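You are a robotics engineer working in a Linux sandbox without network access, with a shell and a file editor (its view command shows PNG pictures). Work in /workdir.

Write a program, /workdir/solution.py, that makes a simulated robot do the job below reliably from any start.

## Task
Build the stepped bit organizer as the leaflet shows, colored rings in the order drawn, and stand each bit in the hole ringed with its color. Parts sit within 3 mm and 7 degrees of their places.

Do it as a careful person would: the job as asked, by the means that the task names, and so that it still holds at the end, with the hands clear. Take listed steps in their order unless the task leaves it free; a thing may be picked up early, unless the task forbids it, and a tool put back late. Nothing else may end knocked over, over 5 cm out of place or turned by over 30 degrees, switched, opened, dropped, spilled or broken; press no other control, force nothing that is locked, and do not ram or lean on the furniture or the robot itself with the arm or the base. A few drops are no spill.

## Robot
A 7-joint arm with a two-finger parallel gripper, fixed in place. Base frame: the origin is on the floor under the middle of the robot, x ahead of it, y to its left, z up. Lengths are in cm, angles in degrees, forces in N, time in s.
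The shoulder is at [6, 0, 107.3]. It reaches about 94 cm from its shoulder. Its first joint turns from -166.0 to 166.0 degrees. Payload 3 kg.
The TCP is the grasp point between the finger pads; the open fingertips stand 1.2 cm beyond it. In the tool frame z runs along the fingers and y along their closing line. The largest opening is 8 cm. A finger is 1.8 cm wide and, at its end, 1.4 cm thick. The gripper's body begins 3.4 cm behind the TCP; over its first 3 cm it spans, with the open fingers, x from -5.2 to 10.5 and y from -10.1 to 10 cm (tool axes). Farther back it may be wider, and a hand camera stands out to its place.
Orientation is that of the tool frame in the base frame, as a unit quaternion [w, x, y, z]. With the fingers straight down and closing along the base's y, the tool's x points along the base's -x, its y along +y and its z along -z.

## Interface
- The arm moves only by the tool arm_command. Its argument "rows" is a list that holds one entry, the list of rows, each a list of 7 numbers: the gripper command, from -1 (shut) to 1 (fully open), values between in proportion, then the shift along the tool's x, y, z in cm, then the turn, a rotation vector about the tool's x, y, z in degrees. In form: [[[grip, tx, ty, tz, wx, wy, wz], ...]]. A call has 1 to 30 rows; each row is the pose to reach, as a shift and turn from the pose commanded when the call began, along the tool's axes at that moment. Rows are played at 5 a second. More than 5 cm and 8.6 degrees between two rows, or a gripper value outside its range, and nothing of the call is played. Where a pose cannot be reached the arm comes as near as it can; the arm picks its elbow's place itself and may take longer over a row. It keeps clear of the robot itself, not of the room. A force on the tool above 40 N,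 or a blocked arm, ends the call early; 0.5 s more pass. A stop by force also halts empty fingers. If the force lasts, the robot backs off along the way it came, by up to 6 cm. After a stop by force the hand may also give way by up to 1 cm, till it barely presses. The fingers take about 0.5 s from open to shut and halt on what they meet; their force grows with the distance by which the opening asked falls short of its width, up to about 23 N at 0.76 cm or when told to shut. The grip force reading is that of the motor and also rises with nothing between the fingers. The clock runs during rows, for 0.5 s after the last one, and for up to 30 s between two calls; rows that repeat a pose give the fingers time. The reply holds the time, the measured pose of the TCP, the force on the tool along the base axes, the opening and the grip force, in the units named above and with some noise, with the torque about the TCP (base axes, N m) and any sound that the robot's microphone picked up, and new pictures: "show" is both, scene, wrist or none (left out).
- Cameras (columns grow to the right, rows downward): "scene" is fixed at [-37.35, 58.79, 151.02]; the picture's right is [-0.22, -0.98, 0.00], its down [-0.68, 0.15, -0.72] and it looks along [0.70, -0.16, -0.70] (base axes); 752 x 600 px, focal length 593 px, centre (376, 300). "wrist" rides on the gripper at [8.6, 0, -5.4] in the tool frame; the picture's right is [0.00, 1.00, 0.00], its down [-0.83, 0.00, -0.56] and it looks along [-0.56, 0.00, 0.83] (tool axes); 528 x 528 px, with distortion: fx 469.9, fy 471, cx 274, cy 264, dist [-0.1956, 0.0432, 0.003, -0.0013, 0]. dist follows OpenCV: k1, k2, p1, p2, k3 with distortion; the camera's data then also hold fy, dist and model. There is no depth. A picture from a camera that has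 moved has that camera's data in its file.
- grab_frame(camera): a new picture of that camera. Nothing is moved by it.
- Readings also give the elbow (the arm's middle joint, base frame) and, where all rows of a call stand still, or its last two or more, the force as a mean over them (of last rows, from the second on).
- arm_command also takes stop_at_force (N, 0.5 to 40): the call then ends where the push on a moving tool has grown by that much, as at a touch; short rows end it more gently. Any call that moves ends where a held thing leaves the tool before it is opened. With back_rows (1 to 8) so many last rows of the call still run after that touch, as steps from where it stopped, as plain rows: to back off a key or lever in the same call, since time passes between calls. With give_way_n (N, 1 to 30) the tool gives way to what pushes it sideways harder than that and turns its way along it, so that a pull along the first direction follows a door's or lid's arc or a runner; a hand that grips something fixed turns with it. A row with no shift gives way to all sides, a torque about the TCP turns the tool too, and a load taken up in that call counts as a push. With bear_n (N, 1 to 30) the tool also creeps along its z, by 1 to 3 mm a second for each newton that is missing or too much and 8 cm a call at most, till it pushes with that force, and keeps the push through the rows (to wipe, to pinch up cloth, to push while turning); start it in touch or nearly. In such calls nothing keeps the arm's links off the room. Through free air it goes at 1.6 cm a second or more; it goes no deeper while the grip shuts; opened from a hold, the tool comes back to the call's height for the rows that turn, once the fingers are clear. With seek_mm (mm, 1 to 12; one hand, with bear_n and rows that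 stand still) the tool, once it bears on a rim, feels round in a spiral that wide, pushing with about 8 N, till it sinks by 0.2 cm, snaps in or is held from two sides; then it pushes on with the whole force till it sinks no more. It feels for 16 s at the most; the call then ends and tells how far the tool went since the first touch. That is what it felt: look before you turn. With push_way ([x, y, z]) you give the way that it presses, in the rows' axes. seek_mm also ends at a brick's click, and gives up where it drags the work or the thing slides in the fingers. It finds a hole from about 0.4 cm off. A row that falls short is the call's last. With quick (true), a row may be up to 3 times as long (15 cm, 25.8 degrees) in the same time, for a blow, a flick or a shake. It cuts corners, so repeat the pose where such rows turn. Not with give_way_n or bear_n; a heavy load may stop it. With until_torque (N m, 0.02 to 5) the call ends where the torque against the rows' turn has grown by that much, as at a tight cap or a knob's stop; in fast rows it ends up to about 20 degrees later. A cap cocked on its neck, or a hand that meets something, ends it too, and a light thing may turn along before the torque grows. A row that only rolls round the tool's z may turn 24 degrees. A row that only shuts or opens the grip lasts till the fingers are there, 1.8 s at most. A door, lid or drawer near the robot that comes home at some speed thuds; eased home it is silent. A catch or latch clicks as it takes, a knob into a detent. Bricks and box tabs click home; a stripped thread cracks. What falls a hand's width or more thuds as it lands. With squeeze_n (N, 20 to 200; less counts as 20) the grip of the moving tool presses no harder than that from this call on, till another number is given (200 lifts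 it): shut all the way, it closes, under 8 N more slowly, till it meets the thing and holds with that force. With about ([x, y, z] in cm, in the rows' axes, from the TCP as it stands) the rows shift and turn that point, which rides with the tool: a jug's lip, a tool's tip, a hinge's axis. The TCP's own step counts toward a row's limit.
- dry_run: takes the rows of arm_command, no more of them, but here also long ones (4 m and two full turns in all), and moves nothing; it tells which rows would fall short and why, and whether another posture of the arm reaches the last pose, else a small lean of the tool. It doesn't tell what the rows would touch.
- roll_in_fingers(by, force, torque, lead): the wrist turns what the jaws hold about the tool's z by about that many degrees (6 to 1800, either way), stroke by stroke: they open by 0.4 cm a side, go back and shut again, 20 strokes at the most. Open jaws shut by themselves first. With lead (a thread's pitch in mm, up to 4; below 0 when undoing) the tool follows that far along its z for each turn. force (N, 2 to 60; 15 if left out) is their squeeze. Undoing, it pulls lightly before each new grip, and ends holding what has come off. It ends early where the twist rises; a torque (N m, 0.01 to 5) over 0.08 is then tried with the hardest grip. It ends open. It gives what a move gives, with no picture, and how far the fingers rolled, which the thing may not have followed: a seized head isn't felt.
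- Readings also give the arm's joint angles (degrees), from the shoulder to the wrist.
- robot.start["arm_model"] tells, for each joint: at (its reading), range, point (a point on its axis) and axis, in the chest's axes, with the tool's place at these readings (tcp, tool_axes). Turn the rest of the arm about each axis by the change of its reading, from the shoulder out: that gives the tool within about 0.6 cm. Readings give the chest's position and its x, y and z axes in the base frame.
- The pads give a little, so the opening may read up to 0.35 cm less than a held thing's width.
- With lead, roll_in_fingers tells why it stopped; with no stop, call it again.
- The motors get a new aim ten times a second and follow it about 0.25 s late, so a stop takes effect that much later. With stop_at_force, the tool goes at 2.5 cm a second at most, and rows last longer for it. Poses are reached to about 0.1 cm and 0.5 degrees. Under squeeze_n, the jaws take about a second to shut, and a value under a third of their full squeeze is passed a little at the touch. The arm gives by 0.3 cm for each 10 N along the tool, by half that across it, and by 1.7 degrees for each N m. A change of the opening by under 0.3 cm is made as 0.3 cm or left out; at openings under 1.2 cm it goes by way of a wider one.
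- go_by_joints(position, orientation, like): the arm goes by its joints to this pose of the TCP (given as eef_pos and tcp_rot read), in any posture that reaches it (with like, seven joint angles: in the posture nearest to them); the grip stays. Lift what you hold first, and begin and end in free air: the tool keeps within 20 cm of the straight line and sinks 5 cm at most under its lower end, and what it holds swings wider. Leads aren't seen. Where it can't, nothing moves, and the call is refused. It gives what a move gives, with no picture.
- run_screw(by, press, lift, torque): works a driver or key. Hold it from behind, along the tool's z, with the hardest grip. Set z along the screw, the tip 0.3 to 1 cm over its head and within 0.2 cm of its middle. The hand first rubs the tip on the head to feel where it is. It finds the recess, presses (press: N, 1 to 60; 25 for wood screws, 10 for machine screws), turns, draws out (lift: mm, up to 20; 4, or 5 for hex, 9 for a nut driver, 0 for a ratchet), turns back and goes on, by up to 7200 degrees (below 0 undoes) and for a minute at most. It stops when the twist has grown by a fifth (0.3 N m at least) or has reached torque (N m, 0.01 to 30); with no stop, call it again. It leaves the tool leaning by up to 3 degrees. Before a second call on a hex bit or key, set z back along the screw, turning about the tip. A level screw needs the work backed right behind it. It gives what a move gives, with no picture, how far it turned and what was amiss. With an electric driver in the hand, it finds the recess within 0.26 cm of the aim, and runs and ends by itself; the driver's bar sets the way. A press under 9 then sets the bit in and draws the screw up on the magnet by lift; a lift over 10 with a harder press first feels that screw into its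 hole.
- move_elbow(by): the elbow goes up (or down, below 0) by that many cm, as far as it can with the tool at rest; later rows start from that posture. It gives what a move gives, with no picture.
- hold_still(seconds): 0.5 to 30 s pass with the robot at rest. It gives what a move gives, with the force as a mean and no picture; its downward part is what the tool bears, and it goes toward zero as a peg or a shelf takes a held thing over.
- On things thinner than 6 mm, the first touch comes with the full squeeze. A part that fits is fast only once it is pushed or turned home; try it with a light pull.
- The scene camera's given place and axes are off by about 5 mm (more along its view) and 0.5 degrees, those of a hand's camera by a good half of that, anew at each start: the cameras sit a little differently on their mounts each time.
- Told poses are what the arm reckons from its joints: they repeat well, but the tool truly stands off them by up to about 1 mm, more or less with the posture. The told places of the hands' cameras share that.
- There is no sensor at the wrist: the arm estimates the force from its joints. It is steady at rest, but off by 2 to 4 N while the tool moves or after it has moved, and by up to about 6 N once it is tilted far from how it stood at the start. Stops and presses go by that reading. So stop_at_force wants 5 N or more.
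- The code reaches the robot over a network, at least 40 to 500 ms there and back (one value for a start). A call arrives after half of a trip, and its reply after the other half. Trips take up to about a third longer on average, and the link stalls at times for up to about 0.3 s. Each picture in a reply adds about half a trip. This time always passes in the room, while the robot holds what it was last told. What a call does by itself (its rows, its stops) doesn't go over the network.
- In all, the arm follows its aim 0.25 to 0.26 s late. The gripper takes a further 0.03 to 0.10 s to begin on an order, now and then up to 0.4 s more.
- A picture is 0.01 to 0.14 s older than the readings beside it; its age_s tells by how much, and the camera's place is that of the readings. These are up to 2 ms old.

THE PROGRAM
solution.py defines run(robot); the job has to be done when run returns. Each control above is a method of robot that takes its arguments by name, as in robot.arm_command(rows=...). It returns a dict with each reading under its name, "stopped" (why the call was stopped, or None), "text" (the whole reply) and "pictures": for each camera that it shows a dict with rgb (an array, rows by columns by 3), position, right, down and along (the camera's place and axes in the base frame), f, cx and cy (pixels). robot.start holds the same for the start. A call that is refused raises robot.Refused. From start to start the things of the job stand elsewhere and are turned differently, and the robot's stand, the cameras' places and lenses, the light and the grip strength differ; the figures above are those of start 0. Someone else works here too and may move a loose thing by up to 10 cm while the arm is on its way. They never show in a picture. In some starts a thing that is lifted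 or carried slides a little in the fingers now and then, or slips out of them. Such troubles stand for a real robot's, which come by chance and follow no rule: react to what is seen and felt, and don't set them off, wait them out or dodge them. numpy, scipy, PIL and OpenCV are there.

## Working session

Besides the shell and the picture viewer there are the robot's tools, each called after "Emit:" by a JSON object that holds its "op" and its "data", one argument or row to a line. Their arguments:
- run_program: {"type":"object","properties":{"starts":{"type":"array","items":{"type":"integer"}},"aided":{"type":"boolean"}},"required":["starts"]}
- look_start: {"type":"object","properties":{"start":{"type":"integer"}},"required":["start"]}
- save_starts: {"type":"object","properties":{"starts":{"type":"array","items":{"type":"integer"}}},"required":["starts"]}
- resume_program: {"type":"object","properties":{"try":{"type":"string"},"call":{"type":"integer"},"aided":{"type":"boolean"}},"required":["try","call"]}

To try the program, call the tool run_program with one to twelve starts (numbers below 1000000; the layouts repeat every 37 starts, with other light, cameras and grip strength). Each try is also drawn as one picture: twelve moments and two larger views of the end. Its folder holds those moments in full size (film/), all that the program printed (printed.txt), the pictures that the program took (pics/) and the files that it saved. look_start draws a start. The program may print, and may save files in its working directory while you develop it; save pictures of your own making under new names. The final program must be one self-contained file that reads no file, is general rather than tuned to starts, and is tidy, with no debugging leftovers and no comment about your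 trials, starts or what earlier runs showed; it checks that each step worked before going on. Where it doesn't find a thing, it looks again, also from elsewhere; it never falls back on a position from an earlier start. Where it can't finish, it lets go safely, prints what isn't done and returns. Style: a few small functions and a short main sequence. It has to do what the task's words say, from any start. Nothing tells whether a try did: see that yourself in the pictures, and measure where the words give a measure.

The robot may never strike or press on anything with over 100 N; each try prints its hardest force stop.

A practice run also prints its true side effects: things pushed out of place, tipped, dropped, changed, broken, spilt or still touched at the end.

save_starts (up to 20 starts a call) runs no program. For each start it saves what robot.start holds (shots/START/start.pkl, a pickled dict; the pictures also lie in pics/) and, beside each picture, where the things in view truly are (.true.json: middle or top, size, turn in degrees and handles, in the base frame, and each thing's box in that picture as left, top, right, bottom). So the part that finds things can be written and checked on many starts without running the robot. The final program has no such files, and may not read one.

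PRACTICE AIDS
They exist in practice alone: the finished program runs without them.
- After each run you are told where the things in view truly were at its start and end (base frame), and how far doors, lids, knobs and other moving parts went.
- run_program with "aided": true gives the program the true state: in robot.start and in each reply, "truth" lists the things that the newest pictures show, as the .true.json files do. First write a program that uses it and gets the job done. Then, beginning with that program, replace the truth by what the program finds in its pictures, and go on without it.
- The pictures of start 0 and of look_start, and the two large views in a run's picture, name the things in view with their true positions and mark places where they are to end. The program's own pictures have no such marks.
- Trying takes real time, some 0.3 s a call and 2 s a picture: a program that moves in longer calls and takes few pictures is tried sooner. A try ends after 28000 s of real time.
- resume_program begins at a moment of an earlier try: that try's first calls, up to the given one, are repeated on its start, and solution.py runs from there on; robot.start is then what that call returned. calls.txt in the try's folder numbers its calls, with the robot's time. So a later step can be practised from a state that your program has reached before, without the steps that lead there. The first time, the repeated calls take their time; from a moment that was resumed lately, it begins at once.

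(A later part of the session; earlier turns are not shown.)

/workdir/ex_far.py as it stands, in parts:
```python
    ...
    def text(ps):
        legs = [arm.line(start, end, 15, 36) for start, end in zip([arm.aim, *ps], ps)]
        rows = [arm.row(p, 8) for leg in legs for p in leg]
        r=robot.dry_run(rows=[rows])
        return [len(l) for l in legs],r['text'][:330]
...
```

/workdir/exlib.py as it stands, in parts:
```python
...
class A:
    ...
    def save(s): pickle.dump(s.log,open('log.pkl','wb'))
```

Emit:
{"op": "run_program", "data": {
  "starts": [135,136,137,138,139,140,141,142,143,144,145,146]
}}

```text
start 135: the program ran to its end; ended at 567 s after 339 calls; force stops 0; side effects: none; picture: runs/034_start135/film.png
truly, at the start (base frame, cm): stepped side middle [48.2, 48.9, 78.6], turned -45.0 degrees; stepped side middle [74.3, 22.7, 78.6], turned -45.0 degrees; pink cone stone middle [84.1, 16.3, 78.7], turned -45.0 degrees; green barrel stone middle [79.9, 5.0, 78.5], turned -45.0 degrees; orange bullet stone middle [84.5, 23.7, 78.7], turned -45.0 degrees; blue wheel stone middle [72.8, 12.1, 78.1], turned -45.0 degrees; grey cup stone middle [83.8, 8.9, 78.3], turned -45.0 degrees; five hole rail middle [39.7, 57.3, 76.5], turned 45.0 degrees; brown coarse drum middle [88.0, 20.2, 78.4], turned -45.0 degrees; black fine drum middle [76.7, 16.0, 78.3], turned -45.0 degrees; red flap sander middle [87.7, 12.8, 78.1], turned -45.0 degrees; purple abrasive buff middle [76.4, 8.5, 78.2], turned -45.0 degrees; four hole rail middle [41.2, 69.7, 76.5], turned 52.0 degrees; white felt bob middle [80.6, 19.8, 78.3], turned -45.0 degrees; yellow cotton mop middle [91.6, 16.7, 78.2], turned -45.0 degrees; teal rubber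 point middle [80.2, 12.4, 78.8], turned -45.0 degrees
truly, at the end (base frame, cm): stepped side middle [55.1, 46.4, 80.4], turned -45.0 degrees; stepped side middle [72.0, 29.6, 80.4], turned -45.0 degrees; pink cone stone middle [54.1, 40.9, 81.8], turned -45.0 degrees; green barrel stone middle [57.2, 37.8, 81.6], turned -45.0 degrees; orange bullet stone middle [60.3, 34.7, 81.8], turned -30.0 degrees; blue wheel stone middle [63.5, 31.7, 81.1], turned -45.0 degrees; grey cup stone middle [66.6, 28.6, 81.4], turned -45.0 degrees; five hole rail middle [60.3, 34.7, 79.6], turned -45.0 degrees; brown coarse drum middle [58.0, 43.4, 83.9], turned -90.0 degrees; black fine drum middle [61.7, 39.8, 83.8], turned -45.0 degrees; red flap sander middle [65.4, 36.2, 83.6], turned -30.0 degrees; purple abrasive buff middle [69.2, 32.5, 83.7], turned -45.0 degrees; four hole rail middle [63.5, 38.0, 82.0], turned -45.0 degrees; white felt bob middle [62.3, 45.7, 86.1], turned -45.0 degrees; yellow cotton mop middle [66.8, 41.3, 86.0], turned -120.0 degrees; teal rubber point middle [71.3, 36.7, 86.7], turned -45.0 degrees
The organizer is built and filled.

start 136: the program ran to its end; ended at 602 s after 339 calls; force stops 0; side effects: none; picture: runs/034_start136/film.png
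truly, at the start (base frame, cm): stepped side middle [34.0, 48.9, 78.6], turned -45.0 degrees; stepped side middle [60.2, 22.7, 78.6], turned -45.0 degrees; pink cone stone middle [70.0, 16.3, 78.7], turned -45.0 degrees; green barrel stone middle [65.8, 5.0, 78.5], turned -45.0 degrees; orange bullet stone middle [70.3, 23.7, 78.7], turned -45.0 degrees; blue wheel stone middle [58.7, 12.1, 78.1], turned -45.0 degrees; grey cup stone middle [69.6, 8.9, 78.3], turned -45.0 degrees; five hole rail middle [16.9, 70.4, 75.0], turned 30.0 degrees; brown coarse drum middle [73.9, 20.2, 78.4], turned -45.0 degrees; black fine drum middle [62.6, 16.0, 78.3], turned -45.0 degrees; red flap sander middle [73.5, 12.8, 78.1], turned -45.0 degrees; purple abrasive buff middle [62.2, 8.5, 78.2], turned -45.0 degrees; four hole rail middle [21.1, 61.8, 76.5], turned 45.0 degrees; white felt bob middle [66.5, 19.8, 78.3], turned -45.0 degrees; yellow cotton mop middle [77.4, 16.7, 78.2], turned -45.0 degrees; teal rubber point middle [66.1, 12.4, 78.8], turned -45.0 degrees
truly, at the end (base frame, cm): stepped side middle [40.9, 46.5, 80.4], turned -45.0 degrees; stepped side middle [57.7, 29.6, 80.4], turned -45.0 degrees; pink cone stone middle [39.9, 41.1, 81.8], turned -45.0 degrees; green barrel stone middle [42.9, 38.0, 81.6], turned -45.0 degrees; orange bullet stone middle [46.0, 34.9, 81.8], turned -45.0 degrees; blue wheel stone middle [49.1, 31.7, 81.1], turned -45.0 degrees; grey cup stone middle [52.2, 28.6, 81.4], turned -46.0 degrees; five hole rail middle [46.0, 34.8, 79.6], turned -45.0 degrees; brown coarse drum middle [43.8, 43.6, 83.9], turned -45.0 degrees; black fine drum middle [47.4, 39.9, 83.8], turned -45.0 degrees; red flap sander middle [51.1, 36.2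, 83.6], turned -46.0 degrees; purple abrasive buff middle [54.8, 32.5, 83.7], turned -45.0 degrees; four hole rail middle [49.3, 38.0, 82.0], turned -45.0 degrees; white felt bob middle [48.1, 45.8, 86.1], turned -45.0 degrees; yellow cotton mop middle [52.6, 41.3, 86.0], turned -45.0 degrees; teal rubber point middle [57.1, 36.8, 86.7], turned -45.0 degrees
The organizer is built and filled.

start 137: the program ran to its end; ended at 692 s after 329 calls; force stops 0; side effects: none; picture: runs/034_start137/film.png
truly, at the start (base frame, cm): stepped side middle [34.0, 55.9, 78.6], turned -45.0 degrees; stepped side middle [60.2, 29.8, 78.6], turned -45.0 degrees; pink cone stone middle [70.0, 23.4, 78.7], turned -45.0 degrees; green barrel stone middle [65.8, 12.1, 78.5], turned -45.0 degrees; orange bullet stone middle [70.4, 30.8, 78.7], turned -45.0 degrees; blue wheel stone middle [58.7, 19.1, 78.1], turned -45.0 degrees; grey cup stone middle [69.7, 16.0, 78.3], turned -45.0 degrees; five hole rail middle [25.5, 64.4, 76.5], turned 45.0 degrees; brown coarse drum middle [73.9, 27.3, 78.4], turned -45.0 degrees; black fine drum middle [62.6, 23.0, 78.3], turned -45.0 degrees; red flap sander middle [73.5, 19.8, 78.1], turned -45.0 degrees; purple abrasive buff middle [62.2, 15.6, 78.2], turned -45.0 degrees; four hole rail middle [18.8, 77.0, 76.0], turned -101.0 degrees; white felt bob middle [66.5, 26.9, 78.3], turned -45.0 degrees; yellow cotton mop middle [77.4, 23.7, 78.2], turned -45.0 degrees; teal rubber point middle [66.1, 19.5, 78.8], turned -45.0 degrees
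truly, at the end (base frame, cm): stepped side middle [40.8, 53.4, 80.4], turned -45.0 degrees; stepped side middle [57.7, 36.6, 80.4], turned -45.0 degrees; pink cone stone middle [39.7, 47.8, 81.8], turned -45.0 degrees; green barrel stone middle [42.8, 44.8, 81.6], turned -45.0 degrees; orange bullet stone middle [45.9, 41.7, 81.8], turned -45.0 degrees; blue wheel stone middle [49.1, 38.6, 81.1], turned -45.0 degrees; grey cup stone middle [52.2, 35.6, 81.4], turned -45.0 degrees; five hole rail middle [46.0, 41.7, 79.6], turned -45.0 degrees; brown coarse drum middle [43.7, 50.5, 83.9], turned -45.0 degrees; black fine drum middle [47.4, 46.8, 83.8], turned -45.0 degrees; red flap sander middle [51.1, 43.2, 83.6], turned -45.0 degrees; purple abrasive buff middle [54.7, 39.5, 83.7], turned -45.0 degrees; four hole rail middle [49.2, 45.0, 82.0], turned -45.0 degrees; white felt bob middle [48.0, 52.8, 86.1], turned -72.0 degrees; yellow cotton mop middle [52.5, 48.2, 86.0], turned -45.0 degrees; teal rubber point middle [57.0, 43.6, 86.7], turned -45.0 degrees
The organizer is built and filled.

start 138: the program ran to its end; ended at 577 s after 337 calls; force stops 0; side effects: none; picture: runs/034_start138/film.png
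truly, at the start (base frame, cm): stepped side middle [41.1, 48.9, 78.6], turned -45.0 degrees; stepped side middle [67.2, 22.7, 78.6], turned -45.0 degrees; pink cone stone middle [77.1, 16.3, 78.7], turned -45.0 degrees; green barrel stone middle [72.8, 5.0, 78.5], turned -45.0 degrees; orange bullet stone middle [77.4, 23.7, 78.7], turned -45.0 degrees; blue wheel stone middle [65.8, 12.1, 78.1], turned -45.0 degrees; grey cup stone middle [76.7, 8.9, 78.3], turned -45.0 degrees; five hole rail middle [32.6, 57.3, 76.5], turned 45.0 degrees; brown coarse drum middle [81.0, 20.2, 78.4], turned -45.0 degrees; black fine drum middle [69.7, 16.0, 78.3], turned -45.0 degrees; red flap sander middle [80.6, 12.8, 78.1], turned -45.0 degrees; purple abrasive buff middle [69.3, 8.5, 78.2], turned -45.0 degrees; four hole rail middle [24.3, 61.4, 76.5], turned -118.0 degrees; white felt bob middle [73.5, 19.8, 78.3], turned -45.0 degrees; yellow cotton mop middle [84.5, 16.7, 78.2], turned -45.0 degrees; teal rubber point middle [73.2, 12.4, 78.8], turned -45.0 degrees
truly, at the end (base frame, cm): stepped side middle [47.9, 46.3, 80.4], turned -45.0 degrees; stepped side middle [64.7, 29.5, 80.4], turned -45.0 degrees; pink cone stone middle [46.9, 40.9, 81.8], turned -67.0 degrees; green barrel stone middle [50.0, 37.7, 81.6], turned -45.0 degrees; orange bullet stone middle [53.0, 34.6, 81.8], turned -45.0 degrees; blue wheel stone middle [56.2, 31.5, 81.1], turned -45.0 degrees; grey cup stone middle [59.2, 28.4, 81.4], turned -45.0 degrees; five hole rail middle [53.1, 34.6, 79.6], turned -45.0 degrees; brown coarse drum middle [50.8, 43.4, 83.9], turned -45.0 degrees; black fine drum middle [54.5, 39.8, 83.8], turned -45.0 degrees; red flap sander middle [58.1,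 36.0, 83.6], turned -46.0 degrees; purple abrasive buff middle [61.8, 32.4, 83.7], turned -46.0 degrees; four hole rail middle [56.3, 37.9, 82.0], turned -45.0 degrees; white felt bob middle [55.0, 45.7, 86.1], turned -45.0 degrees; yellow cotton mop middle [59.5, 41.1, 86.0], turned -45.0 degrees; teal rubber point middle [64.1, 36.6, 86.7], turned -85.0 degrees
The organizer is built and filled.

start 139: the program ran to its end; ended at 637 s after 348 calls; force stops 0; side effects: none; picture: runs/034_start139/film.png
truly, at the start (base frame, cm): stepped side middle [30.5, 52.4, 78.6], turned -45.0 degrees; stepped side middle [56.6, 26.2, 78.6], turned -45.0 degrees; pink cone stone middle [66.5, 19.8, 78.7], turned -45.0 degrees; green barrel stone middle [62.2, 8.5, 78.5], turned -45.0 degrees; orange bullet stone middle [66.8, 27.3, 78.7], turned -45.0 degrees; blue wheel stone middle [55.2, 15.6, 78.1], turned -45.0 degrees; grey cup stone middle [66.1, 12.4, 78.3], turned -45.0 degrees; five hole rail middle [22.0, 60.9, 76.5], turned 45.0 degrees; brown coarse drum middle [70.4, 23.7, 78.4], turned -45.0 degrees; black fine drum middle [59.0, 19.5, 78.3], turned -45.0 degrees; red flap sander middle [70.0, 16.3, 78.1], turned -45.0 degrees; purple abrasive buff middle [58.7, 12.1, 78.2], turned -45.0 degrees; four hole rail middle [15.1, 70.4, 75.0], turned 47.0 degrees; white felt bob middle [62.9, 23.4, 78.3], turned -45.0 degrees; yellow cotton mop middle [73.9, 20.2, 78.2], turned -45.0 degrees; teal rubber point middle [62.6, 15.9, 78.8], turned -45.0 degrees
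truly, at the end (base frame, cm): stepped side middle [37.3, 49.9, 80.4], turned -45.0 degrees; stepped side middle [54.1, 33.1, 80.4], turned -45.0 degrees; pink cone stone middle [36.2, 44.5, 81.8], turned -40.0 degrees; green barrel stone middle [39.3, 41.3, 81.6], turned -45.0 degrees; orange bullet stone middle [42.3, 38.3, 81.8], turned -45.0 degrees; blue wheel stone middle [45.5, 35.1, 81.1], turned -45.0 degrees; grey cup stone middle [48.6, 32.0, 81.4], turned -45.0 degrees; five hole rail middle [42.4, 38.2, 79.6], turned -45.0 degrees; brown coarse drum middle [40.2, 46.9, 83.9], turned -45.0 degrees; black fine drum middle [43.9, 43.3, 83.8], turned -45.0 degrees; red flap sander middle [47.6, 39.6, 83.6], turned -45.0 degrees; purple abrasive buff middle [51.2, 36.0, 83.7], turned -45.0 degrees; four hole rail middle [45.7, 41.5, 82.0], turned -45.0 degrees; white felt bob middle [44.4, 49.3, 86.1], turned -45.0 degrees; yellow cotton mop middle [48.9, 44.7, 86.0], turned -46.0 degrees; teal rubber point middle [53.5, 40.2, 86.7], turned -45.0 degrees
The organizer is built and filled.

start 140: the program ran to its end; ended at 627 s after 332 calls; force stops 0; side effects: none; picture: runs/034_start140/film.png
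truly, at the start (base frame, cm): stepped side middle [41.1, 41.8, 78.6], turned -45.0 degrees; stepped side middle [67.2, 15.6, 78.6], turned -45.0 degrees; pink cone stone middle [77.1, 9.2, 78.7], turned -45.0 degrees; green barrel stone middle [72.8, -2.1, 78.5], turned -45.0 degrees; orange bullet stone middle [77.4, 16.7, 78.7], turned -45.0 degrees; blue wheel stone middle [65.8, 5.0, 78.1], turned -45.0 degrees; grey cup stone middle [76.7, 1.8, 78.3], turned -45.0 degrees; five hole rail middle [32.6, 50.3, 76.5], turned 45.0 degrees; brown coarse drum middle [81.0, 13.1, 78.4], turned -45.0 degrees; black fine drum middle [69.7, 8.9, 78.3], turned -45.0 degrees; red flap sander middle [80.6, 5.7, 78.1], turned -45.0 degrees; purple abrasive buff middle [69.3, 1.5, 78.2], turned -45.0 degrees; four hole rail middle [28.1, 54.7, 76.5], turned 45.0 degrees; white felt bob middle [73.5, 12.8, 78.3], turned -45.0 degrees; yellow cotton mop middle [84.5, 9.6, 78.2], turned -45.0 degrees; teal rubber point middle [73.2, 5.3, 78.8], turned -45.0 degrees
truly, at the end (base frame, cm): stepped side middle [48.0, 39.3, 80.4], turned -45.0 degrees; stepped side middle [64.7, 22.4, 80.4], turned -45.0 degrees; pink cone stone middle [46.9, 33.9, 81.8], turned -46.0 degrees; green barrel stone middle [50.0, 30.7, 81.6], turned -45.0 degrees; orange bullet stone middle [53.1, 27.6, 81.8], turned -45.0 degrees; blue wheel stone middle [56.2, 24.5, 81.1], turned -45.0 degrees; grey cup stone middle [59.3, 21.3, 81.4], turned -45.0 degrees; five hole rail middle [53.1, 27.6, 79.6], turned -45.0 degrees; brown coarse drum middle [50.9, 36.4, 83.9], turned -45.0 degrees; black fine drum middle [54.5, 32.8, 83.8], turned -45.0 degrees; red flap sander middle [58.2, 29.0, 83.6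], turned -45.0 degrees; purple abrasive buff middle [61.8, 25.4, 83.7], turned -45.0 degrees; four hole rail middle [56.3, 30.9, 82.0], turned -45.0 degrees; white felt bob middle [55.1, 38.7, 86.1], turned -45.0 degrees; yellow cotton mop middle [59.6, 34.0, 86.0], turned -45.0 degrees; teal rubber point middle [64.1, 29.6, 86.7], turned -45.0 degrees
The organizer is built and filled.

start 141: the program ran to its end; ended at 740 s after 343 calls; force stops 0; side effects: none; picture: runs/034_start141/film.png
truly, at the start (base frame, cm): stepped side middle [41.1, 55.9, 78.6], turned -45.0 degrees; stepped side middle [67.2, 29.8, 78.6], turned -45.0 degrees; pink cone stone middle [77.1, 23.4, 78.7], turned -45.0 degrees; green barrel stone middle [72.8, 12.1, 78.5], turned -45.0 degrees; orange bullet stone middle [77.4, 30.8, 78.7], turned -45.0 degrees; blue wheel stone middle [65.8, 19.1, 78.1], turned -45.0 degrees; grey cup stone middle [76.7, 16.0, 78.3], turned -45.0 degrees; five hole rail middle [32.6, 64.4, 76.5], turned 45.0 degrees; brown coarse drum middle [81.0, 27.3, 78.4], turned -45.0 degrees; black fine drum middle [69.7, 23.0, 78.3], turned -45.0 degrees; red flap sander middle [80.6, 19.8, 78.1], turned -45.0 degrees; purple abrasive buff middle [69.3, 15.6, 78.2], turned -45.0 degrees; four hole rail middle [30.2, 78.5, 76.0], turned 59.0 degrees; white felt bob middle [73.5, 26.9, 78.3], turned -45.0 degrees; yellow cotton mop middle [84.5, 23.7, 78.2], turned -45.0 degrees; teal rubber point middle [73.2, 19.5, 78.8], turned -45.0 degrees
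truly, at the end (base frame, cm): stepped side middle [48.0, 53.4, 80.4], turned -45.0 degrees; stepped side middle [64.8, 36.6, 80.4], turned -45.0 degrees; pink cone stone middle [46.9, 48.0, 81.8], turned -45.0 degrees; green barrel stone middle [50.0, 44.9, 81.6], turned -45.0 degrees; orange bullet stone middle [53.2, 41.8, 81.8], turned -46.0 degrees; blue wheel stone middle [56.3, 38.7, 81.1], turned -45.0 degrees; grey cup stone middle [59.4, 35.6, 81.4], turned -45.0 degrees; five hole rail middle [53.1, 41.8, 79.6], turned -45.0 degrees; brown coarse drum middle [50.9, 50.5, 83.9], turned -46.0 degrees; black fine drum middle [54.6, 46.9, 83.8], turned -45.0 degrees; red flap sander middle [58.3, 43.2, 83.6], turned -45.0 degrees; purple abrasive buff middle [61.9, 39.5, 83.7], turned -45.0 degrees; four hole rail middle [56.4, 45.0, 82.0], turned -45.0 degrees; white felt bob middle [55.2, 52.8, 86.1], turned -45.0 degrees; yellow cotton mop middle [59.7, 48.3, 86.0], turned -30.0 degrees; teal rubber point middle [64.2, 43.7, 86.7], turned -45.0 degrees
The organizer is built and filled.

start 142: the program ran to its end; ended at 559 s after 337 calls; force stops 0; side effects: none; picture: runs/034_start142/film.png
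truly, at the start (base frame, cm): stepped side middle [37.5, 59.5, 78.6], turned -45.0 degrees; stepped side middle [63.7, 33.3, 78.6], turned -45.0 degrees; pink cone stone middle [73.5, 26.9, 78.7], turned -45.0 degrees; green barrel stone middle [69.3, 15.6, 78.5], turned -45.0 degrees; orange bullet stone middle [73.9, 34.3, 78.7], turned -45.0 degrees; blue wheel stone middle [62.2, 22.7, 78.1], turned -45.0 degrees; grey cup stone middle [73.2, 19.5, 78.3], turned -45.0 degrees; five hole rail middle [29.1, 68.0, 76.5], turned 45.0 degrees; brown coarse drum middle [77.4, 30.8, 78.4], turned -45.0 degrees; black fine drum middle [66.1, 26.6, 78.3], turned -45.0 degrees; red flap sander middle [77.1, 23.4, 78.1], turned -45.0 degrees; purple abrasive buff middle [65.8, 19.1, 78.2], turned -45.0 degrees; four hole rail middle [24.6, 72.4, 76.5], turned 45.0 degrees; white felt bob middle [70.0, 30.4, 78.3], turned -45.0 degrees; yellow cotton mop middle [81.0, 27.3, 78.2], turned -45.0 degrees; teal rubber point middle [69.6, 23.0, 78.8], turned -45.0 degrees
truly, at the end (base frame, cm): stepped side middle [44.4, 57.0, 80.4], turned -45.0 degrees; stepped side middle [61.2, 40.2, 80.4], turned -45.0 degrees; pink cone stone middle [43.4, 51.5, 81.8], turned -58.0 degrees; green barrel stone middle [46.5, 48.4, 81.6], turned -45.0 degrees; orange bullet stone middle [49.6, 45.3, 81.8], turned -44.0 degrees; blue wheel stone middle [52.7, 42.2, 81.1], turned -45.0 degrees; grey cup stone middle [55.7, 39.1, 81.4], turned -45.0 degrees; five hole rail middle [49.5, 45.4, 79.6], turned -45.0 degrees; brown coarse drum middle [47.3, 54.1, 83.9], turned -45.0 degrees; black fine drum middle [50.9, 50.4, 83.8], turned -45.0 degrees; red flap sander middle [54.7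, 46.7, 83.6], turned -45.0 degrees; purple abrasive buff middle [58.3, 43.0, 83.7], turned -62.0 degrees; four hole rail middle [52.8, 48.6, 82.0], turned -45.0 degrees; white felt bob middle [51.5, 56.4, 86.1], turned -45.0 degrees; yellow cotton mop middle [56.1, 51.8, 86.0], turned -46.0 degrees; teal rubber point middle [60.6, 47.3, 86.7], turned -20.0 degrees
The organizer is built and filled.

start 143: the program ran to its end; ended at 779 s after 387 calls; force stops 0; side effects: none; picture: runs/034_start143/film.png
truly, at the start (base frame, cm): stepped side middle [48.2, 48.9, 78.6], turned -45.0 degrees; stepped side middle [74.3, 22.7, 78.6], turned -45.0 degrees; pink cone stone middle [84.1, 16.3, 78.7], turned -45.0 degrees; green barrel stone middle [79.9, 5.0, 78.5], turned -45.0 degrees; orange bullet stone middle [84.5, 23.7, 78.7], turned -45.0 degrees; blue wheel stone middle [72.8, 12.1, 78.1], turned -45.0 degrees; grey cup stone middle [83.8, 8.9, 78.3], turned -45.0 degrees; five hole rail middle [39.7, 57.3, 76.5], turned 45.0 degrees; brown coarse drum middle [88.0, 20.2, 78.4], turned -45.0 degrees; black fine drum middle [76.7, 16.0, 78.3], turned -45.0 degrees; red flap sander middle [87.7, 12.8, 78.1], turned -45.0 degrees; purple abrasive buff middle [76.4, 8.5, 78.2], turned -45.0 degrees; four hole rail middle [35.7, 70.8, 75.6], turned -133.0 degrees; white felt bob middle [80.6, 19.8, 78.3], turned -45.0 degrees; yellow cotton mop middle [91.6, 16.7, 78.2], turned -45.0 degrees; teal rubber point middle [80.2, 12.4, 78.8], turned -45.0 degrees
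truly, at the end (base frame, cm): stepped side middle [55.0, 46.4, 80.4], turned -45.0 degrees; stepped side middle [71.8, 29.5, 80.4], turned -45.0 degrees; pink cone stone middle [53.9, 40.9, 81.8], turned -46.0 degrees; green barrel stone middle [57.1, 37.7, 81.6], turned -45.0 degrees; orange bullet stone middle [60.2, 34.7, 81.8], turned -32.0 degrees; blue wheel stone middle [63.2, 31.5, 81.1], turned -45.0 degrees; grey cup stone middle [66.3, 28.4, 81.4], turned -45.0 degrees; five hole rail middle [60.1, 34.7, 79.6], turned -45.0 degrees; brown coarse drum middle [57.9, 43.4, 83.9], turned -90.0 degrees; black fine drum middle [61.6, 39.7, 83.8], turned -45.0 degrees; red flap sander middle [65.2, 36.1, 83.6], turned -31.0 degrees; purple abrasive buff middle [68.9, 32.4, 83.7], turned -45.0 degrees; four hole rail middle [63.4, 37.9, 82.0], turned -45.0 degrees; white felt bob middle [62.1, 45.7, 86.1], turned -45.0 degrees; yellow cotton mop middle [66.7, 41.1, 86.0], turned -30.0 degrees; teal rubber point middle [71.2, 36.5, 86.7], turned -46.0 degrees
install three hole rail: stopped in row 5: the held thing left the tool; the commanded pose is now the measured one
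The organizer is built and filled.

start 144: the program ran to its end; ended at 600 s after 341 calls; force stops 0; side effects: none; picture: runs/034_start144/film.png
truly, at the start (base frame, cm): stepped side middle [41.1, 55.9, 78.6], turned -45.0 degrees; stepped side middle [67.2, 29.8, 78.6], turned -45.0 degrees; pink cone stone middle [77.1, 23.4, 78.7], turned -45.0 degrees; green barrel stone middle [72.8, 12.1, 78.5], turned -45.0 degrees; orange bullet stone middle [77.4, 30.8, 78.7], turned -45.0 degrees; blue wheel stone middle [65.8, 19.1, 78.1], turned -45.0 degrees; grey cup stone middle [76.7, 16.0, 78.3], turned -45.0 degrees; five hole rail middle [32.6, 64.4, 76.5], turned 45.0 degrees; brown coarse drum middle [81.0, 27.3, 78.4], turned -45.0 degrees; black fine drum middle [69.7, 23.0, 78.3], turned -45.0 degrees; red flap sander middle [80.6, 19.8, 78.1], turned -45.0 degrees; purple abrasive buff middle [69.3, 15.6, 78.2], turned -45.0 degrees; four hole rail middle [27.3, 78.0, 76.0], turned -108.0 degrees; white felt bob middle [73.5, 26.9, 78.3], turned -45.0 degrees; yellow cotton mop middle [84.5, 23.7, 78.2], turned -45.0 degrees; teal rubber point middle [73.2, 19.5, 78.8], turned -45.0 degrees
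truly, at the end (base frame, cm): stepped side middle [48.0, 53.6, 80.4], turned -45.0 degrees; stepped side middle [64.8, 36.7, 80.4], turned -45.0 degrees; pink cone stone middle [47.0, 48.0, 81.8], turned -45.0 degrees; green barrel stone middle [50.1, 45.0, 81.6], turned -45.0 degrees; orange bullet stone middle [53.1, 41.8, 81.8], turned -45.0 degrees; blue wheel stone middle [56.2, 38.7, 81.1], turned -45.0 degrees; grey cup stone middle [59.3, 35.6, 81.4], turned -45.0 degrees; five hole rail middle [53.1, 41.9, 79.6], turned -45.0 degrees; brown coarse drum middle [50.9, 50.7, 83.9], turned -45.0 degrees; black fine drum middle [54.6, 47.0, 83.8], turned -45.0 degrees; red flap sander middle [58.3, 43.3, 83.6], turned -46.0 degrees; purple abrasive buff middle [61.9, 39.6, 83.7], turned -45.0 degrees; four hole rail middle [56.4, 45.1, 82.0], turned -45.0 degrees; white felt bob middle [55.2, 52.9, 86.1], turned -45.0 degrees; yellow cotton mop middle [59.7, 48.3, 86.0], turned -31.0 degrees; teal rubber point middle [64.2, 43.8, 86.7], turned -45.0 degrees
The organizer is built and filled.

start 145: the program ran to its end; ended at 552 s after 335 calls; force stops 0; side effects: none; picture: runs/034_start145/film.png
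truly, at the start (base frame, cm): stepped side middle [41.1, 48.9, 78.6], turned -45.0 degrees; stepped side middle [67.2, 22.7, 78.6], turned -45.0 degrees; pink cone stone middle [77.1, 16.3, 78.7], turned -45.0 degrees; green barrel stone middle [72.8, 5.0, 78.5], turned -45.0 degrees; orange bullet stone middle [77.4, 23.7, 78.7], turned -45.0 degrees; blue wheel stone middle [65.8, 12.1, 78.1], turned -45.0 degrees; grey cup stone middle [76.7, 8.9, 78.3], turned -45.0 degrees; five hole rail middle [32.6, 57.3, 76.5], turned 45.0 degrees; brown coarse drum middle [81.0, 20.2, 78.4], turned -45.0 degrees; black fine drum middle [69.6, 16.0, 78.3], turned -45.0 degrees; red flap sander middle [80.6, 12.8, 78.1], turned -45.0 degrees; purple abrasive buff middle [69.3, 8.5, 78.2], turned -45.0 degrees; four hole rail middle [25.5, 70.1, 76.1], turned -87.0 degrees; white felt bob middle [73.5, 19.9, 78.3], turned -45.0 degrees; yellow cotton mop middle [84.5, 16.7, 78.2], turned -45.0 degrees; teal rubber point middle [73.2, 12.4, 78.8], turned -45.0 degrees
truly, at the end (base frame, cm): stepped side middle [47.9, 46.3, 80.4], turned -45.0 degrees; stepped side middle [64.8, 29.5, 80.4], turned -45.0 degrees; pink cone stone middle [46.9, 40.8, 81.8], turned -44.0 degrees; green barrel stone middle [50.0, 37.8, 81.6], turned -45.0 degrees; orange bullet stone middle [53.1, 34.7, 81.8], turned -45.0 degrees; blue wheel stone middle [56.2, 31.6, 81.1], turned -45.0 degrees; grey cup stone middle [59.3, 28.5, 81.4], turned -45.0 degrees; five hole rail middle [53.1, 34.7, 79.6], turned -45.0 degrees; brown coarse drum middle [50.8, 43.5, 83.9], turned -45.0 degrees; black fine drum middle [54.5, 39.8, 83.8], turned -45.0 degrees; red flap sander middle [58.1, 36.1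, 83.6], turned -44.0 degrees; purple abrasive buff middle [61.8, 32.4, 83.7], turned -45.0 degrees; four hole rail middle [56.3, 37.9, 82.0], turned -45.0 degrees; white felt bob middle [55.1, 45.7, 86.1], turned -45.0 degrees; yellow cotton mop middle [59.7, 41.2, 86.0], turned -45.0 degrees; teal rubber point middle [64.1, 36.6, 86.7], turned -45.0 degrees
The organizer is built and filled.

start 146: the program ran to its end; ended at 1044 s after 496 calls; force stops 0; side effects: none; picture: runs/034_start146/film.png
truly, at the start (base frame, cm): stepped side middle [44.6, 59.5, 78.6], turned -45.0 degrees; stepped side middle [70.8, 33.3, 78.6], turned -45.0 degrees; pink cone stone middle [80.6, 26.9, 78.7], turned -45.0 degrees; green barrel stone middle [76.4, 15.6, 78.5], turned -45.0 degrees; orange bullet stone middle [81.0, 34.3, 78.7], turned -45.0 degrees; blue wheel stone middle [69.3, 22.7, 78.1], turned -45.0 degrees; grey cup stone middle [80.3, 19.5, 78.3], turned -45.0 degrees; five hole rail middle [36.1, 68.0, 76.5], turned 45.0 degrees; brown coarse drum middle [84.5, 30.8, 78.4], turned -45.0 degrees; black fine drum middle [73.2, 26.6, 78.3], turned -45.0 degrees; red flap sander middle [84.2, 23.4, 78.1], turned -45.0 degrees; purple abrasive buff middle [72.8, 19.1, 78.2], turned -45.0 degrees; four hole rail middle [31.7, 72.4, 76.5], turned 45.0 degrees; white felt bob middle [77.1, 30.5, 78.3], turned -45.0 degrees; yellow cotton mop middle [88.0, 27.3, 78.2], turned -45.0 degrees; teal rubber point middle [76.7, 23.0, 78.8], turned -45.0 degrees
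truly, at the end (base frame, cm): stepped side middle [51.4, 56.9, 80.4], turned -45.0 degrees; stepped side middle [68.3, 40.1, 80.4], turned -45.0 degrees; pink cone stone middle [50.4, 51.5, 81.8], turned -46.0 degrees; green barrel stone middle [53.4, 48.3, 81.6], turned -45.0 degrees; orange bullet stone middle [56.6, 45.1, 81.8], turned -45.0 degrees; blue wheel stone middle [59.7, 42.1, 81.1], turned -45.0 degrees; grey cup stone middle [62.8, 38.9, 81.4], turned -45.0 degrees; five hole rail middle [56.6, 45.2, 79.6], turned -45.0 degrees; brown coarse drum middle [54.3, 54.0, 83.9], turned -105.0 degrees; black fine drum middle [58.0, 50.3, 83.8], turned -45.0 degrees; red flap sander middle [61.7, 46.6, 83.6], turned -30.0 degrees; purple abrasive buff middle [65.4, 42.9, 83.7], turned -45.0 degrees; four hole rail middle [59.8, 48.5, 82.0], turned -45.0 degrees; white felt bob middle [58.5, 56.3, 86.1], turned 59.0 degrees; yellow cotton mop middle [63.1, 51.8, 86.0], turned -90.0 degrees; teal rubber point middle [67.6, 47.1, 86.7], turned -45.0 degrees
install white bit: stopped in row 10: the held thing left the tool; the commanded pose is now the measured one
install white bit: stopped in row 7: the held thing left the tool; the commanded pose is now the measured one
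install brown bit: no grip reaches it
The organizer is built and filled.
```

```bash
cd /workdir; ls runs/034_start146 | head -20; ls runs/034_start146/film | head -20; cat runs/034_start146/printed.txt; cp solution.py tmp/solution_034.py; rm -rf tmp/src_v8; cp -r src tmp/src_v8
```

```text
calls.txt
film
film.png
pics
printed.txt
solution.py
00_0s.png
01_35s.png
02_84s.png
03_123s.png
04_174s.png
05_242s.png
06_302s.png
07_429s.png
08_627s.png
09_774s.png
10_911s.png
11_1044s.png
install white bit: stopped in row 10: the held thing left the tool; the commanded pose is now the measured one
install white bit: stopped in row 7: the held thing left the tool; the commanded pose is now the measured one
install brown bit: no grip reaches it
The organizer is built and filled.
```

View /workdir/runs/034_start146/film.png

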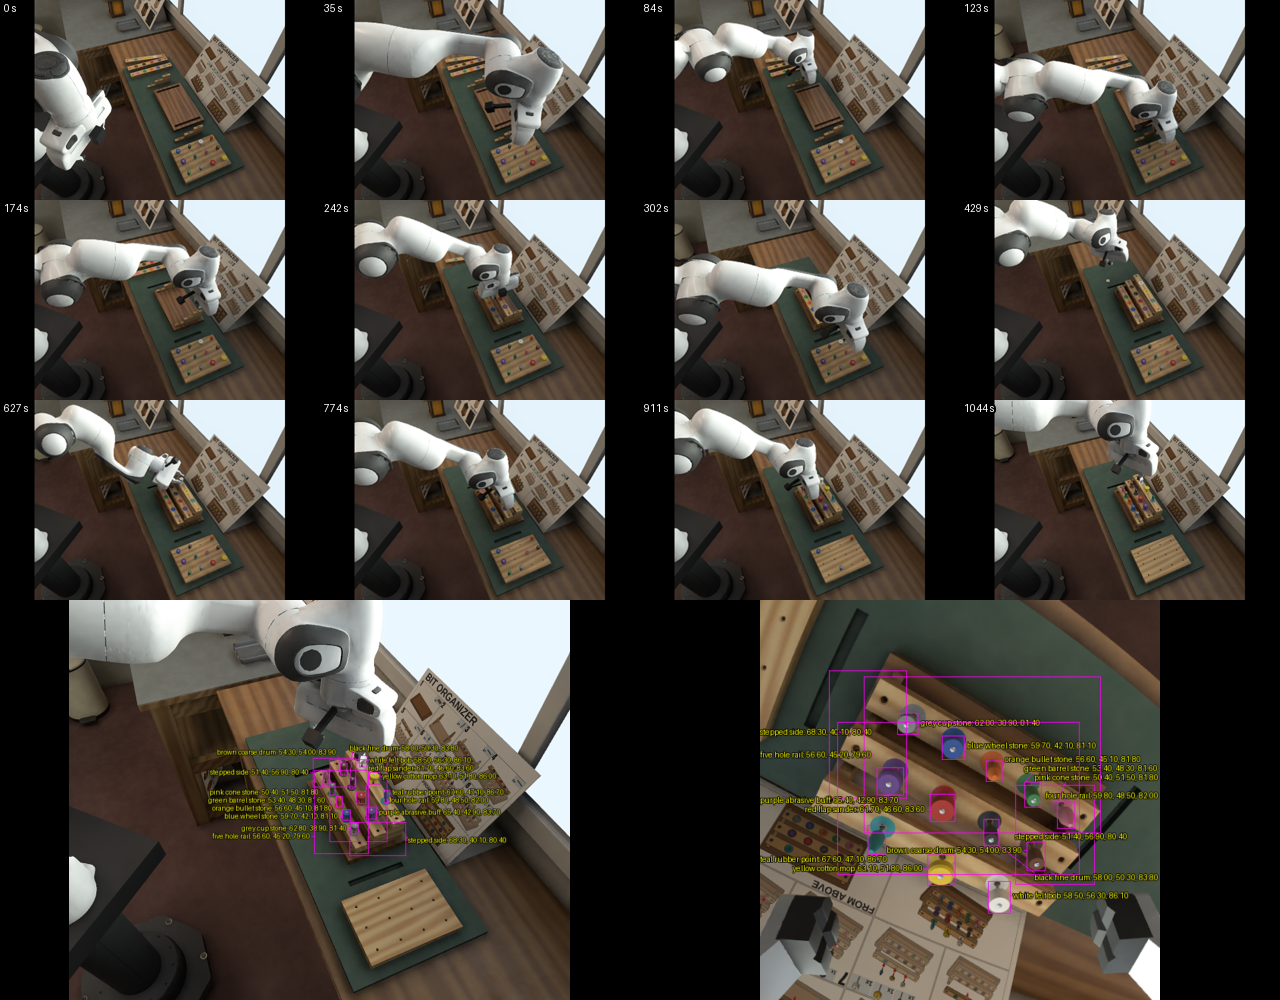

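```bash
cd /workdir; cat > t_measure.py <<'EOF'
import numpy as np, sys
names="sideL sideR pink green orange blue grey rail5 brown black red purple rail4 white yellow teal".split()
nominal=np.array([(-11.9,0,80.4),(11.9,0,80.4),(-8.8,-4.6,81.8),(-4.4,-4.6,81.6),(0,-4.6,81.8),(4.4,-4.6,81.1),(8.8,-4.6,81.4),(0,-4.6,79.6),
 (-7.8,0,83.9),(-2.6,0,83.8),(2.6,0,83.6),(7.8,0,83.7),(0,0,82.0),(-6.4,4.6,86.1),(0,4.6,86.0),(6.4,4.6,86.7)])
for line in open(sys.argv[1]):
    start,*v=line.split(); p=np.array(v,float).reshape(16,3)
    c=p[:2,:2].mean(0); x=p[1,:2]-p[0,:2]; x/=np.linalg.norm(x); y=np.array([-x[1],x[0]])
    q=np.c_[(p[:,:2]-c)@x,(p[:,:2]-c)@y,p[:,2]]
    e=np.linalg.norm(q-nominal,axis=1)
    print(start,"worst %.2f cm (%s)"%(e.max(),names[e.argmax()]),"z worst %.2f"%abs(q-nominal)[:,2].max())
EOF
cat > tmp/end034.txt <<'EOF'
135 55.1 46.4 80.4 72.0 29.6 80.4 54.1 40.9 81.8 57.2 37.8 81.6 60.3 34.7 81.8 63.5 31.7 81.1 66.6 28.6 81.4 60.3 34.7 79.6 58.0 43.4 83.9 61.7 39.8 83.8 65.4 36.2 83.6 69.2 32.5 83.7 63.5 38.0 82.0 62.3 45.7 86.1 66.8 41.3 86.0 71.3 36.7 86.7
136 40.9 46.5 80.4 57.7 29.6 80.4 39.9 41.1 81.8 42.9 38.0 81.6 46.0 34.9 81.8 49.1 31.7 81.1 52.2 28.6 81.4 46.0 34.8 79.6 43.8 43.6 83.9 47.4 39.9 83.8 51.1 36.2 83.6 54.8 32.5 83.7 49.3 38.0 82.0 48.1 45.8 86.1 52.6 41.3 86.0 57.1 36.8 86.7
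137 40.8 53.4 80.4 57.7 36.6 80.4 39.7 47.8 81.8 42.8 44.8 81.6 45.9 41.7 81.8 49.1 38.6 81.1 52.2 35.6 81.4 46.0 41.7 79.6 43.7 50.5 83.9 47.4 46.8 83.8 51.1 43.2 83.6 54.7 39.5 83.7 49.2 45.0 82.0 48.0 52.8 86.1 52.5 48.2 86.0 57.0 43.6 86.7
138 47.9 46.3 80.4 64.7 29.5 80.4 46.9 40.9 81.8 50.0 37.7 81.6 53.0 34.6 81.8 56.2 31.5 81.1 59.2 28.4 81.4 53.1 34.6 79.6 50.8 43.4 83.9 54.5 39.8 83.8 58.1 36.0 83.6 61.8 32.4 83.7 56.3 37.9 82.0 55.0 45.7 86.1 59.5 41.1 86.0 64.1 36.6 86.7
139 37.3 49.9 80.4 54.1 33.1 80.4 36.2 44.5 81.8 39.3 41.3 81.6 42.3 38.3 81.8 45.5 35.1 81.1 48.6 32.0 81.4 42.4 38.2 79.6 40.2 46.9 83.9 43.9 43.3 83.8 47.6 39.6 83.6 51.2 36.0 83.7 45.7 41.5 82.0 44.4 49.3 86.1 48.9 44.7 86.0 53.5 40.2 86.7
140 48.0 39.3 80.4 64.7 22.4 80.4 46.9 33.9 81.8 50.0 30.7 81.6 53.1 27.6 81.8 56.2 24.5 81.1 59.3 21.3 81.4 53.1 27.6 79.6 50.9 36.4 83.9 54.5 32.8 83.8 58.2 29.0 83.6 61.8 25.4 83.7 56.3 30.9 82.0 55.1 38.7 86.1 59.6 34.0 86.0 64.1 29.6 86.7
141 48.0 53.4 80.4 64.8 36.6 80.4 46.9 48.0 81.8 50.0 44.9 81.6 53.2 41.8 81.8 56.3 38.7 81.1 59.4 35.6 81.4 53.1 41.8 79.6 50.9 50.5 83.9 54.6 46.9 83.8 58.3 43.2 83.6 61.9 39.5 83.7 56.4 45.0 82.0 55.2 52.8 86.1 59.7 48.3 86.0 64.2 43.7 86.7
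142 44.4 57.0 80.4 61.2 40.2 80.4 43.4 51.5 81.8 46.5 48.4 81.6 49.6 45.3 81.8 52.7 42.2 81.1 55.7 39.1 81.4 49.5 45.4 79.6 47.3 54.1 83.9 50.9 50.4 83.8 54.7 46.7 83.6 58.3 43.0 83.7 52.8 48.6 82.0 51.5 56.4 86.1 56.1 51.8 86.0 60.6 47.3 86.7
143 55.0 46.4 80.4 71.8 29.5 80.4 53.9 40.9 81.8 57.1 37.7 81.6 60.2 34.7 81.8 63.2 31.5 81.1 66.3 28.4 81.4 60.1 34.7 79.6 57.9 43.4 83.9 61.6 39.7 83.8 65.2 36.1 83.6 68.9 32.4 83.7 63.4 37.9 82.0 62.1 45.7 86.1 66.7 41.1 86.0 71.2 36.5 86.7
144 48.0 53.6 80.4 64.8 36.7 80.4 47.0 48.0 81.8 50.1 45.0 81.6 53.1 41.8 81.8 56.2 38.7 81.1 59.3 35.6 81.4 53.1 41.9 79.6 50.9 50.7 83.9 54.6 47.0 83.8 58.3 43.3 83.6 61.9 39.6 83.7 56.4 45.1 82.0 55.2 52.9 86.1 59.7 48.3 86.0 64.2 43.8 86.7
145 47.9 46.3 80.4 64.8 29.5 80.4 46.9 40.8 81.8 50.0 37.8 81.6 53.1 34.7 81.8 56.2 31.6 81.1 59.3 28.5 81.4 53.1 34.7 79.6 50.8 43.5 83.9 54.5 39.8 83.8 58.1 36.1 83.6 61.8 32.4 83.7 56.3 37.9 82.0 55.1 45.7 86.1 59.7 41.2 86.0 64.1 36.6 86.7
146 51.4 56.9 80.4 68.3 40.1 80.4 50.4 51.5 81.8 53.4 48.3 81.6 56.6 45.1 81.8 59.7 42.1 81.1 62.8 38.9 81.4 56.6 45.2 79.6 54.3 54.0 83.9 58.0 50.3 83.8 61.7 46.6 83.6 65.4 42.9 83.7 59.8 48.5 82.0 58.5 56.3 86.1 63.1 51.8 86.0 67.6 47.1 86.7
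EOF
python t_measure.py tmp/end034.txt
python - <<'EOF'
from PIL import Image, ImageDraw
import glob
ims=[]
for d in sorted(glob.glob('/workdir/runs/034_start*')):
    f=sorted(glob.glob(d+'/pics/*wrist*.png'))[-2]
    im=Image.open(f).convert('RGB').resize((400,400)); ImageDraw.Draw(im).text((5,5),d[-3:],fill='yellow'); ims.append(im)
M=Image.new('RGB',(1600,1200))
for i,im in enumerate(ims): M.paste(im,(400*(i%4),400*(i//4)))
M.save('/workdir/tmp/ends034.png')
EOF
```

```text
135 worst 0.12 cm (purple) z worst 0.00
136 worst 0.10 cm (orange) z worst 0.00
137 worst 0.16 cm (pink) z worst 0.00
138 worst 0.09 cm (green) z worst 0.00
139 worst 0.16 cm (orange) z worst 0.00
140 worst 0.10 cm (purple) z worst 0.00
141 worst 0.08 cm (grey) z worst 0.00
142 worst 0.10 cm (pink) z worst 0.00
143 worst 0.16 cm (teal) z worst 0.00
144 worst 0.16 cm (pink) z worst 0.00
145 worst 0.11 cm (yellow) z worst 0.00
146 worst 0.15 cm (teal) z worst 0.00
```

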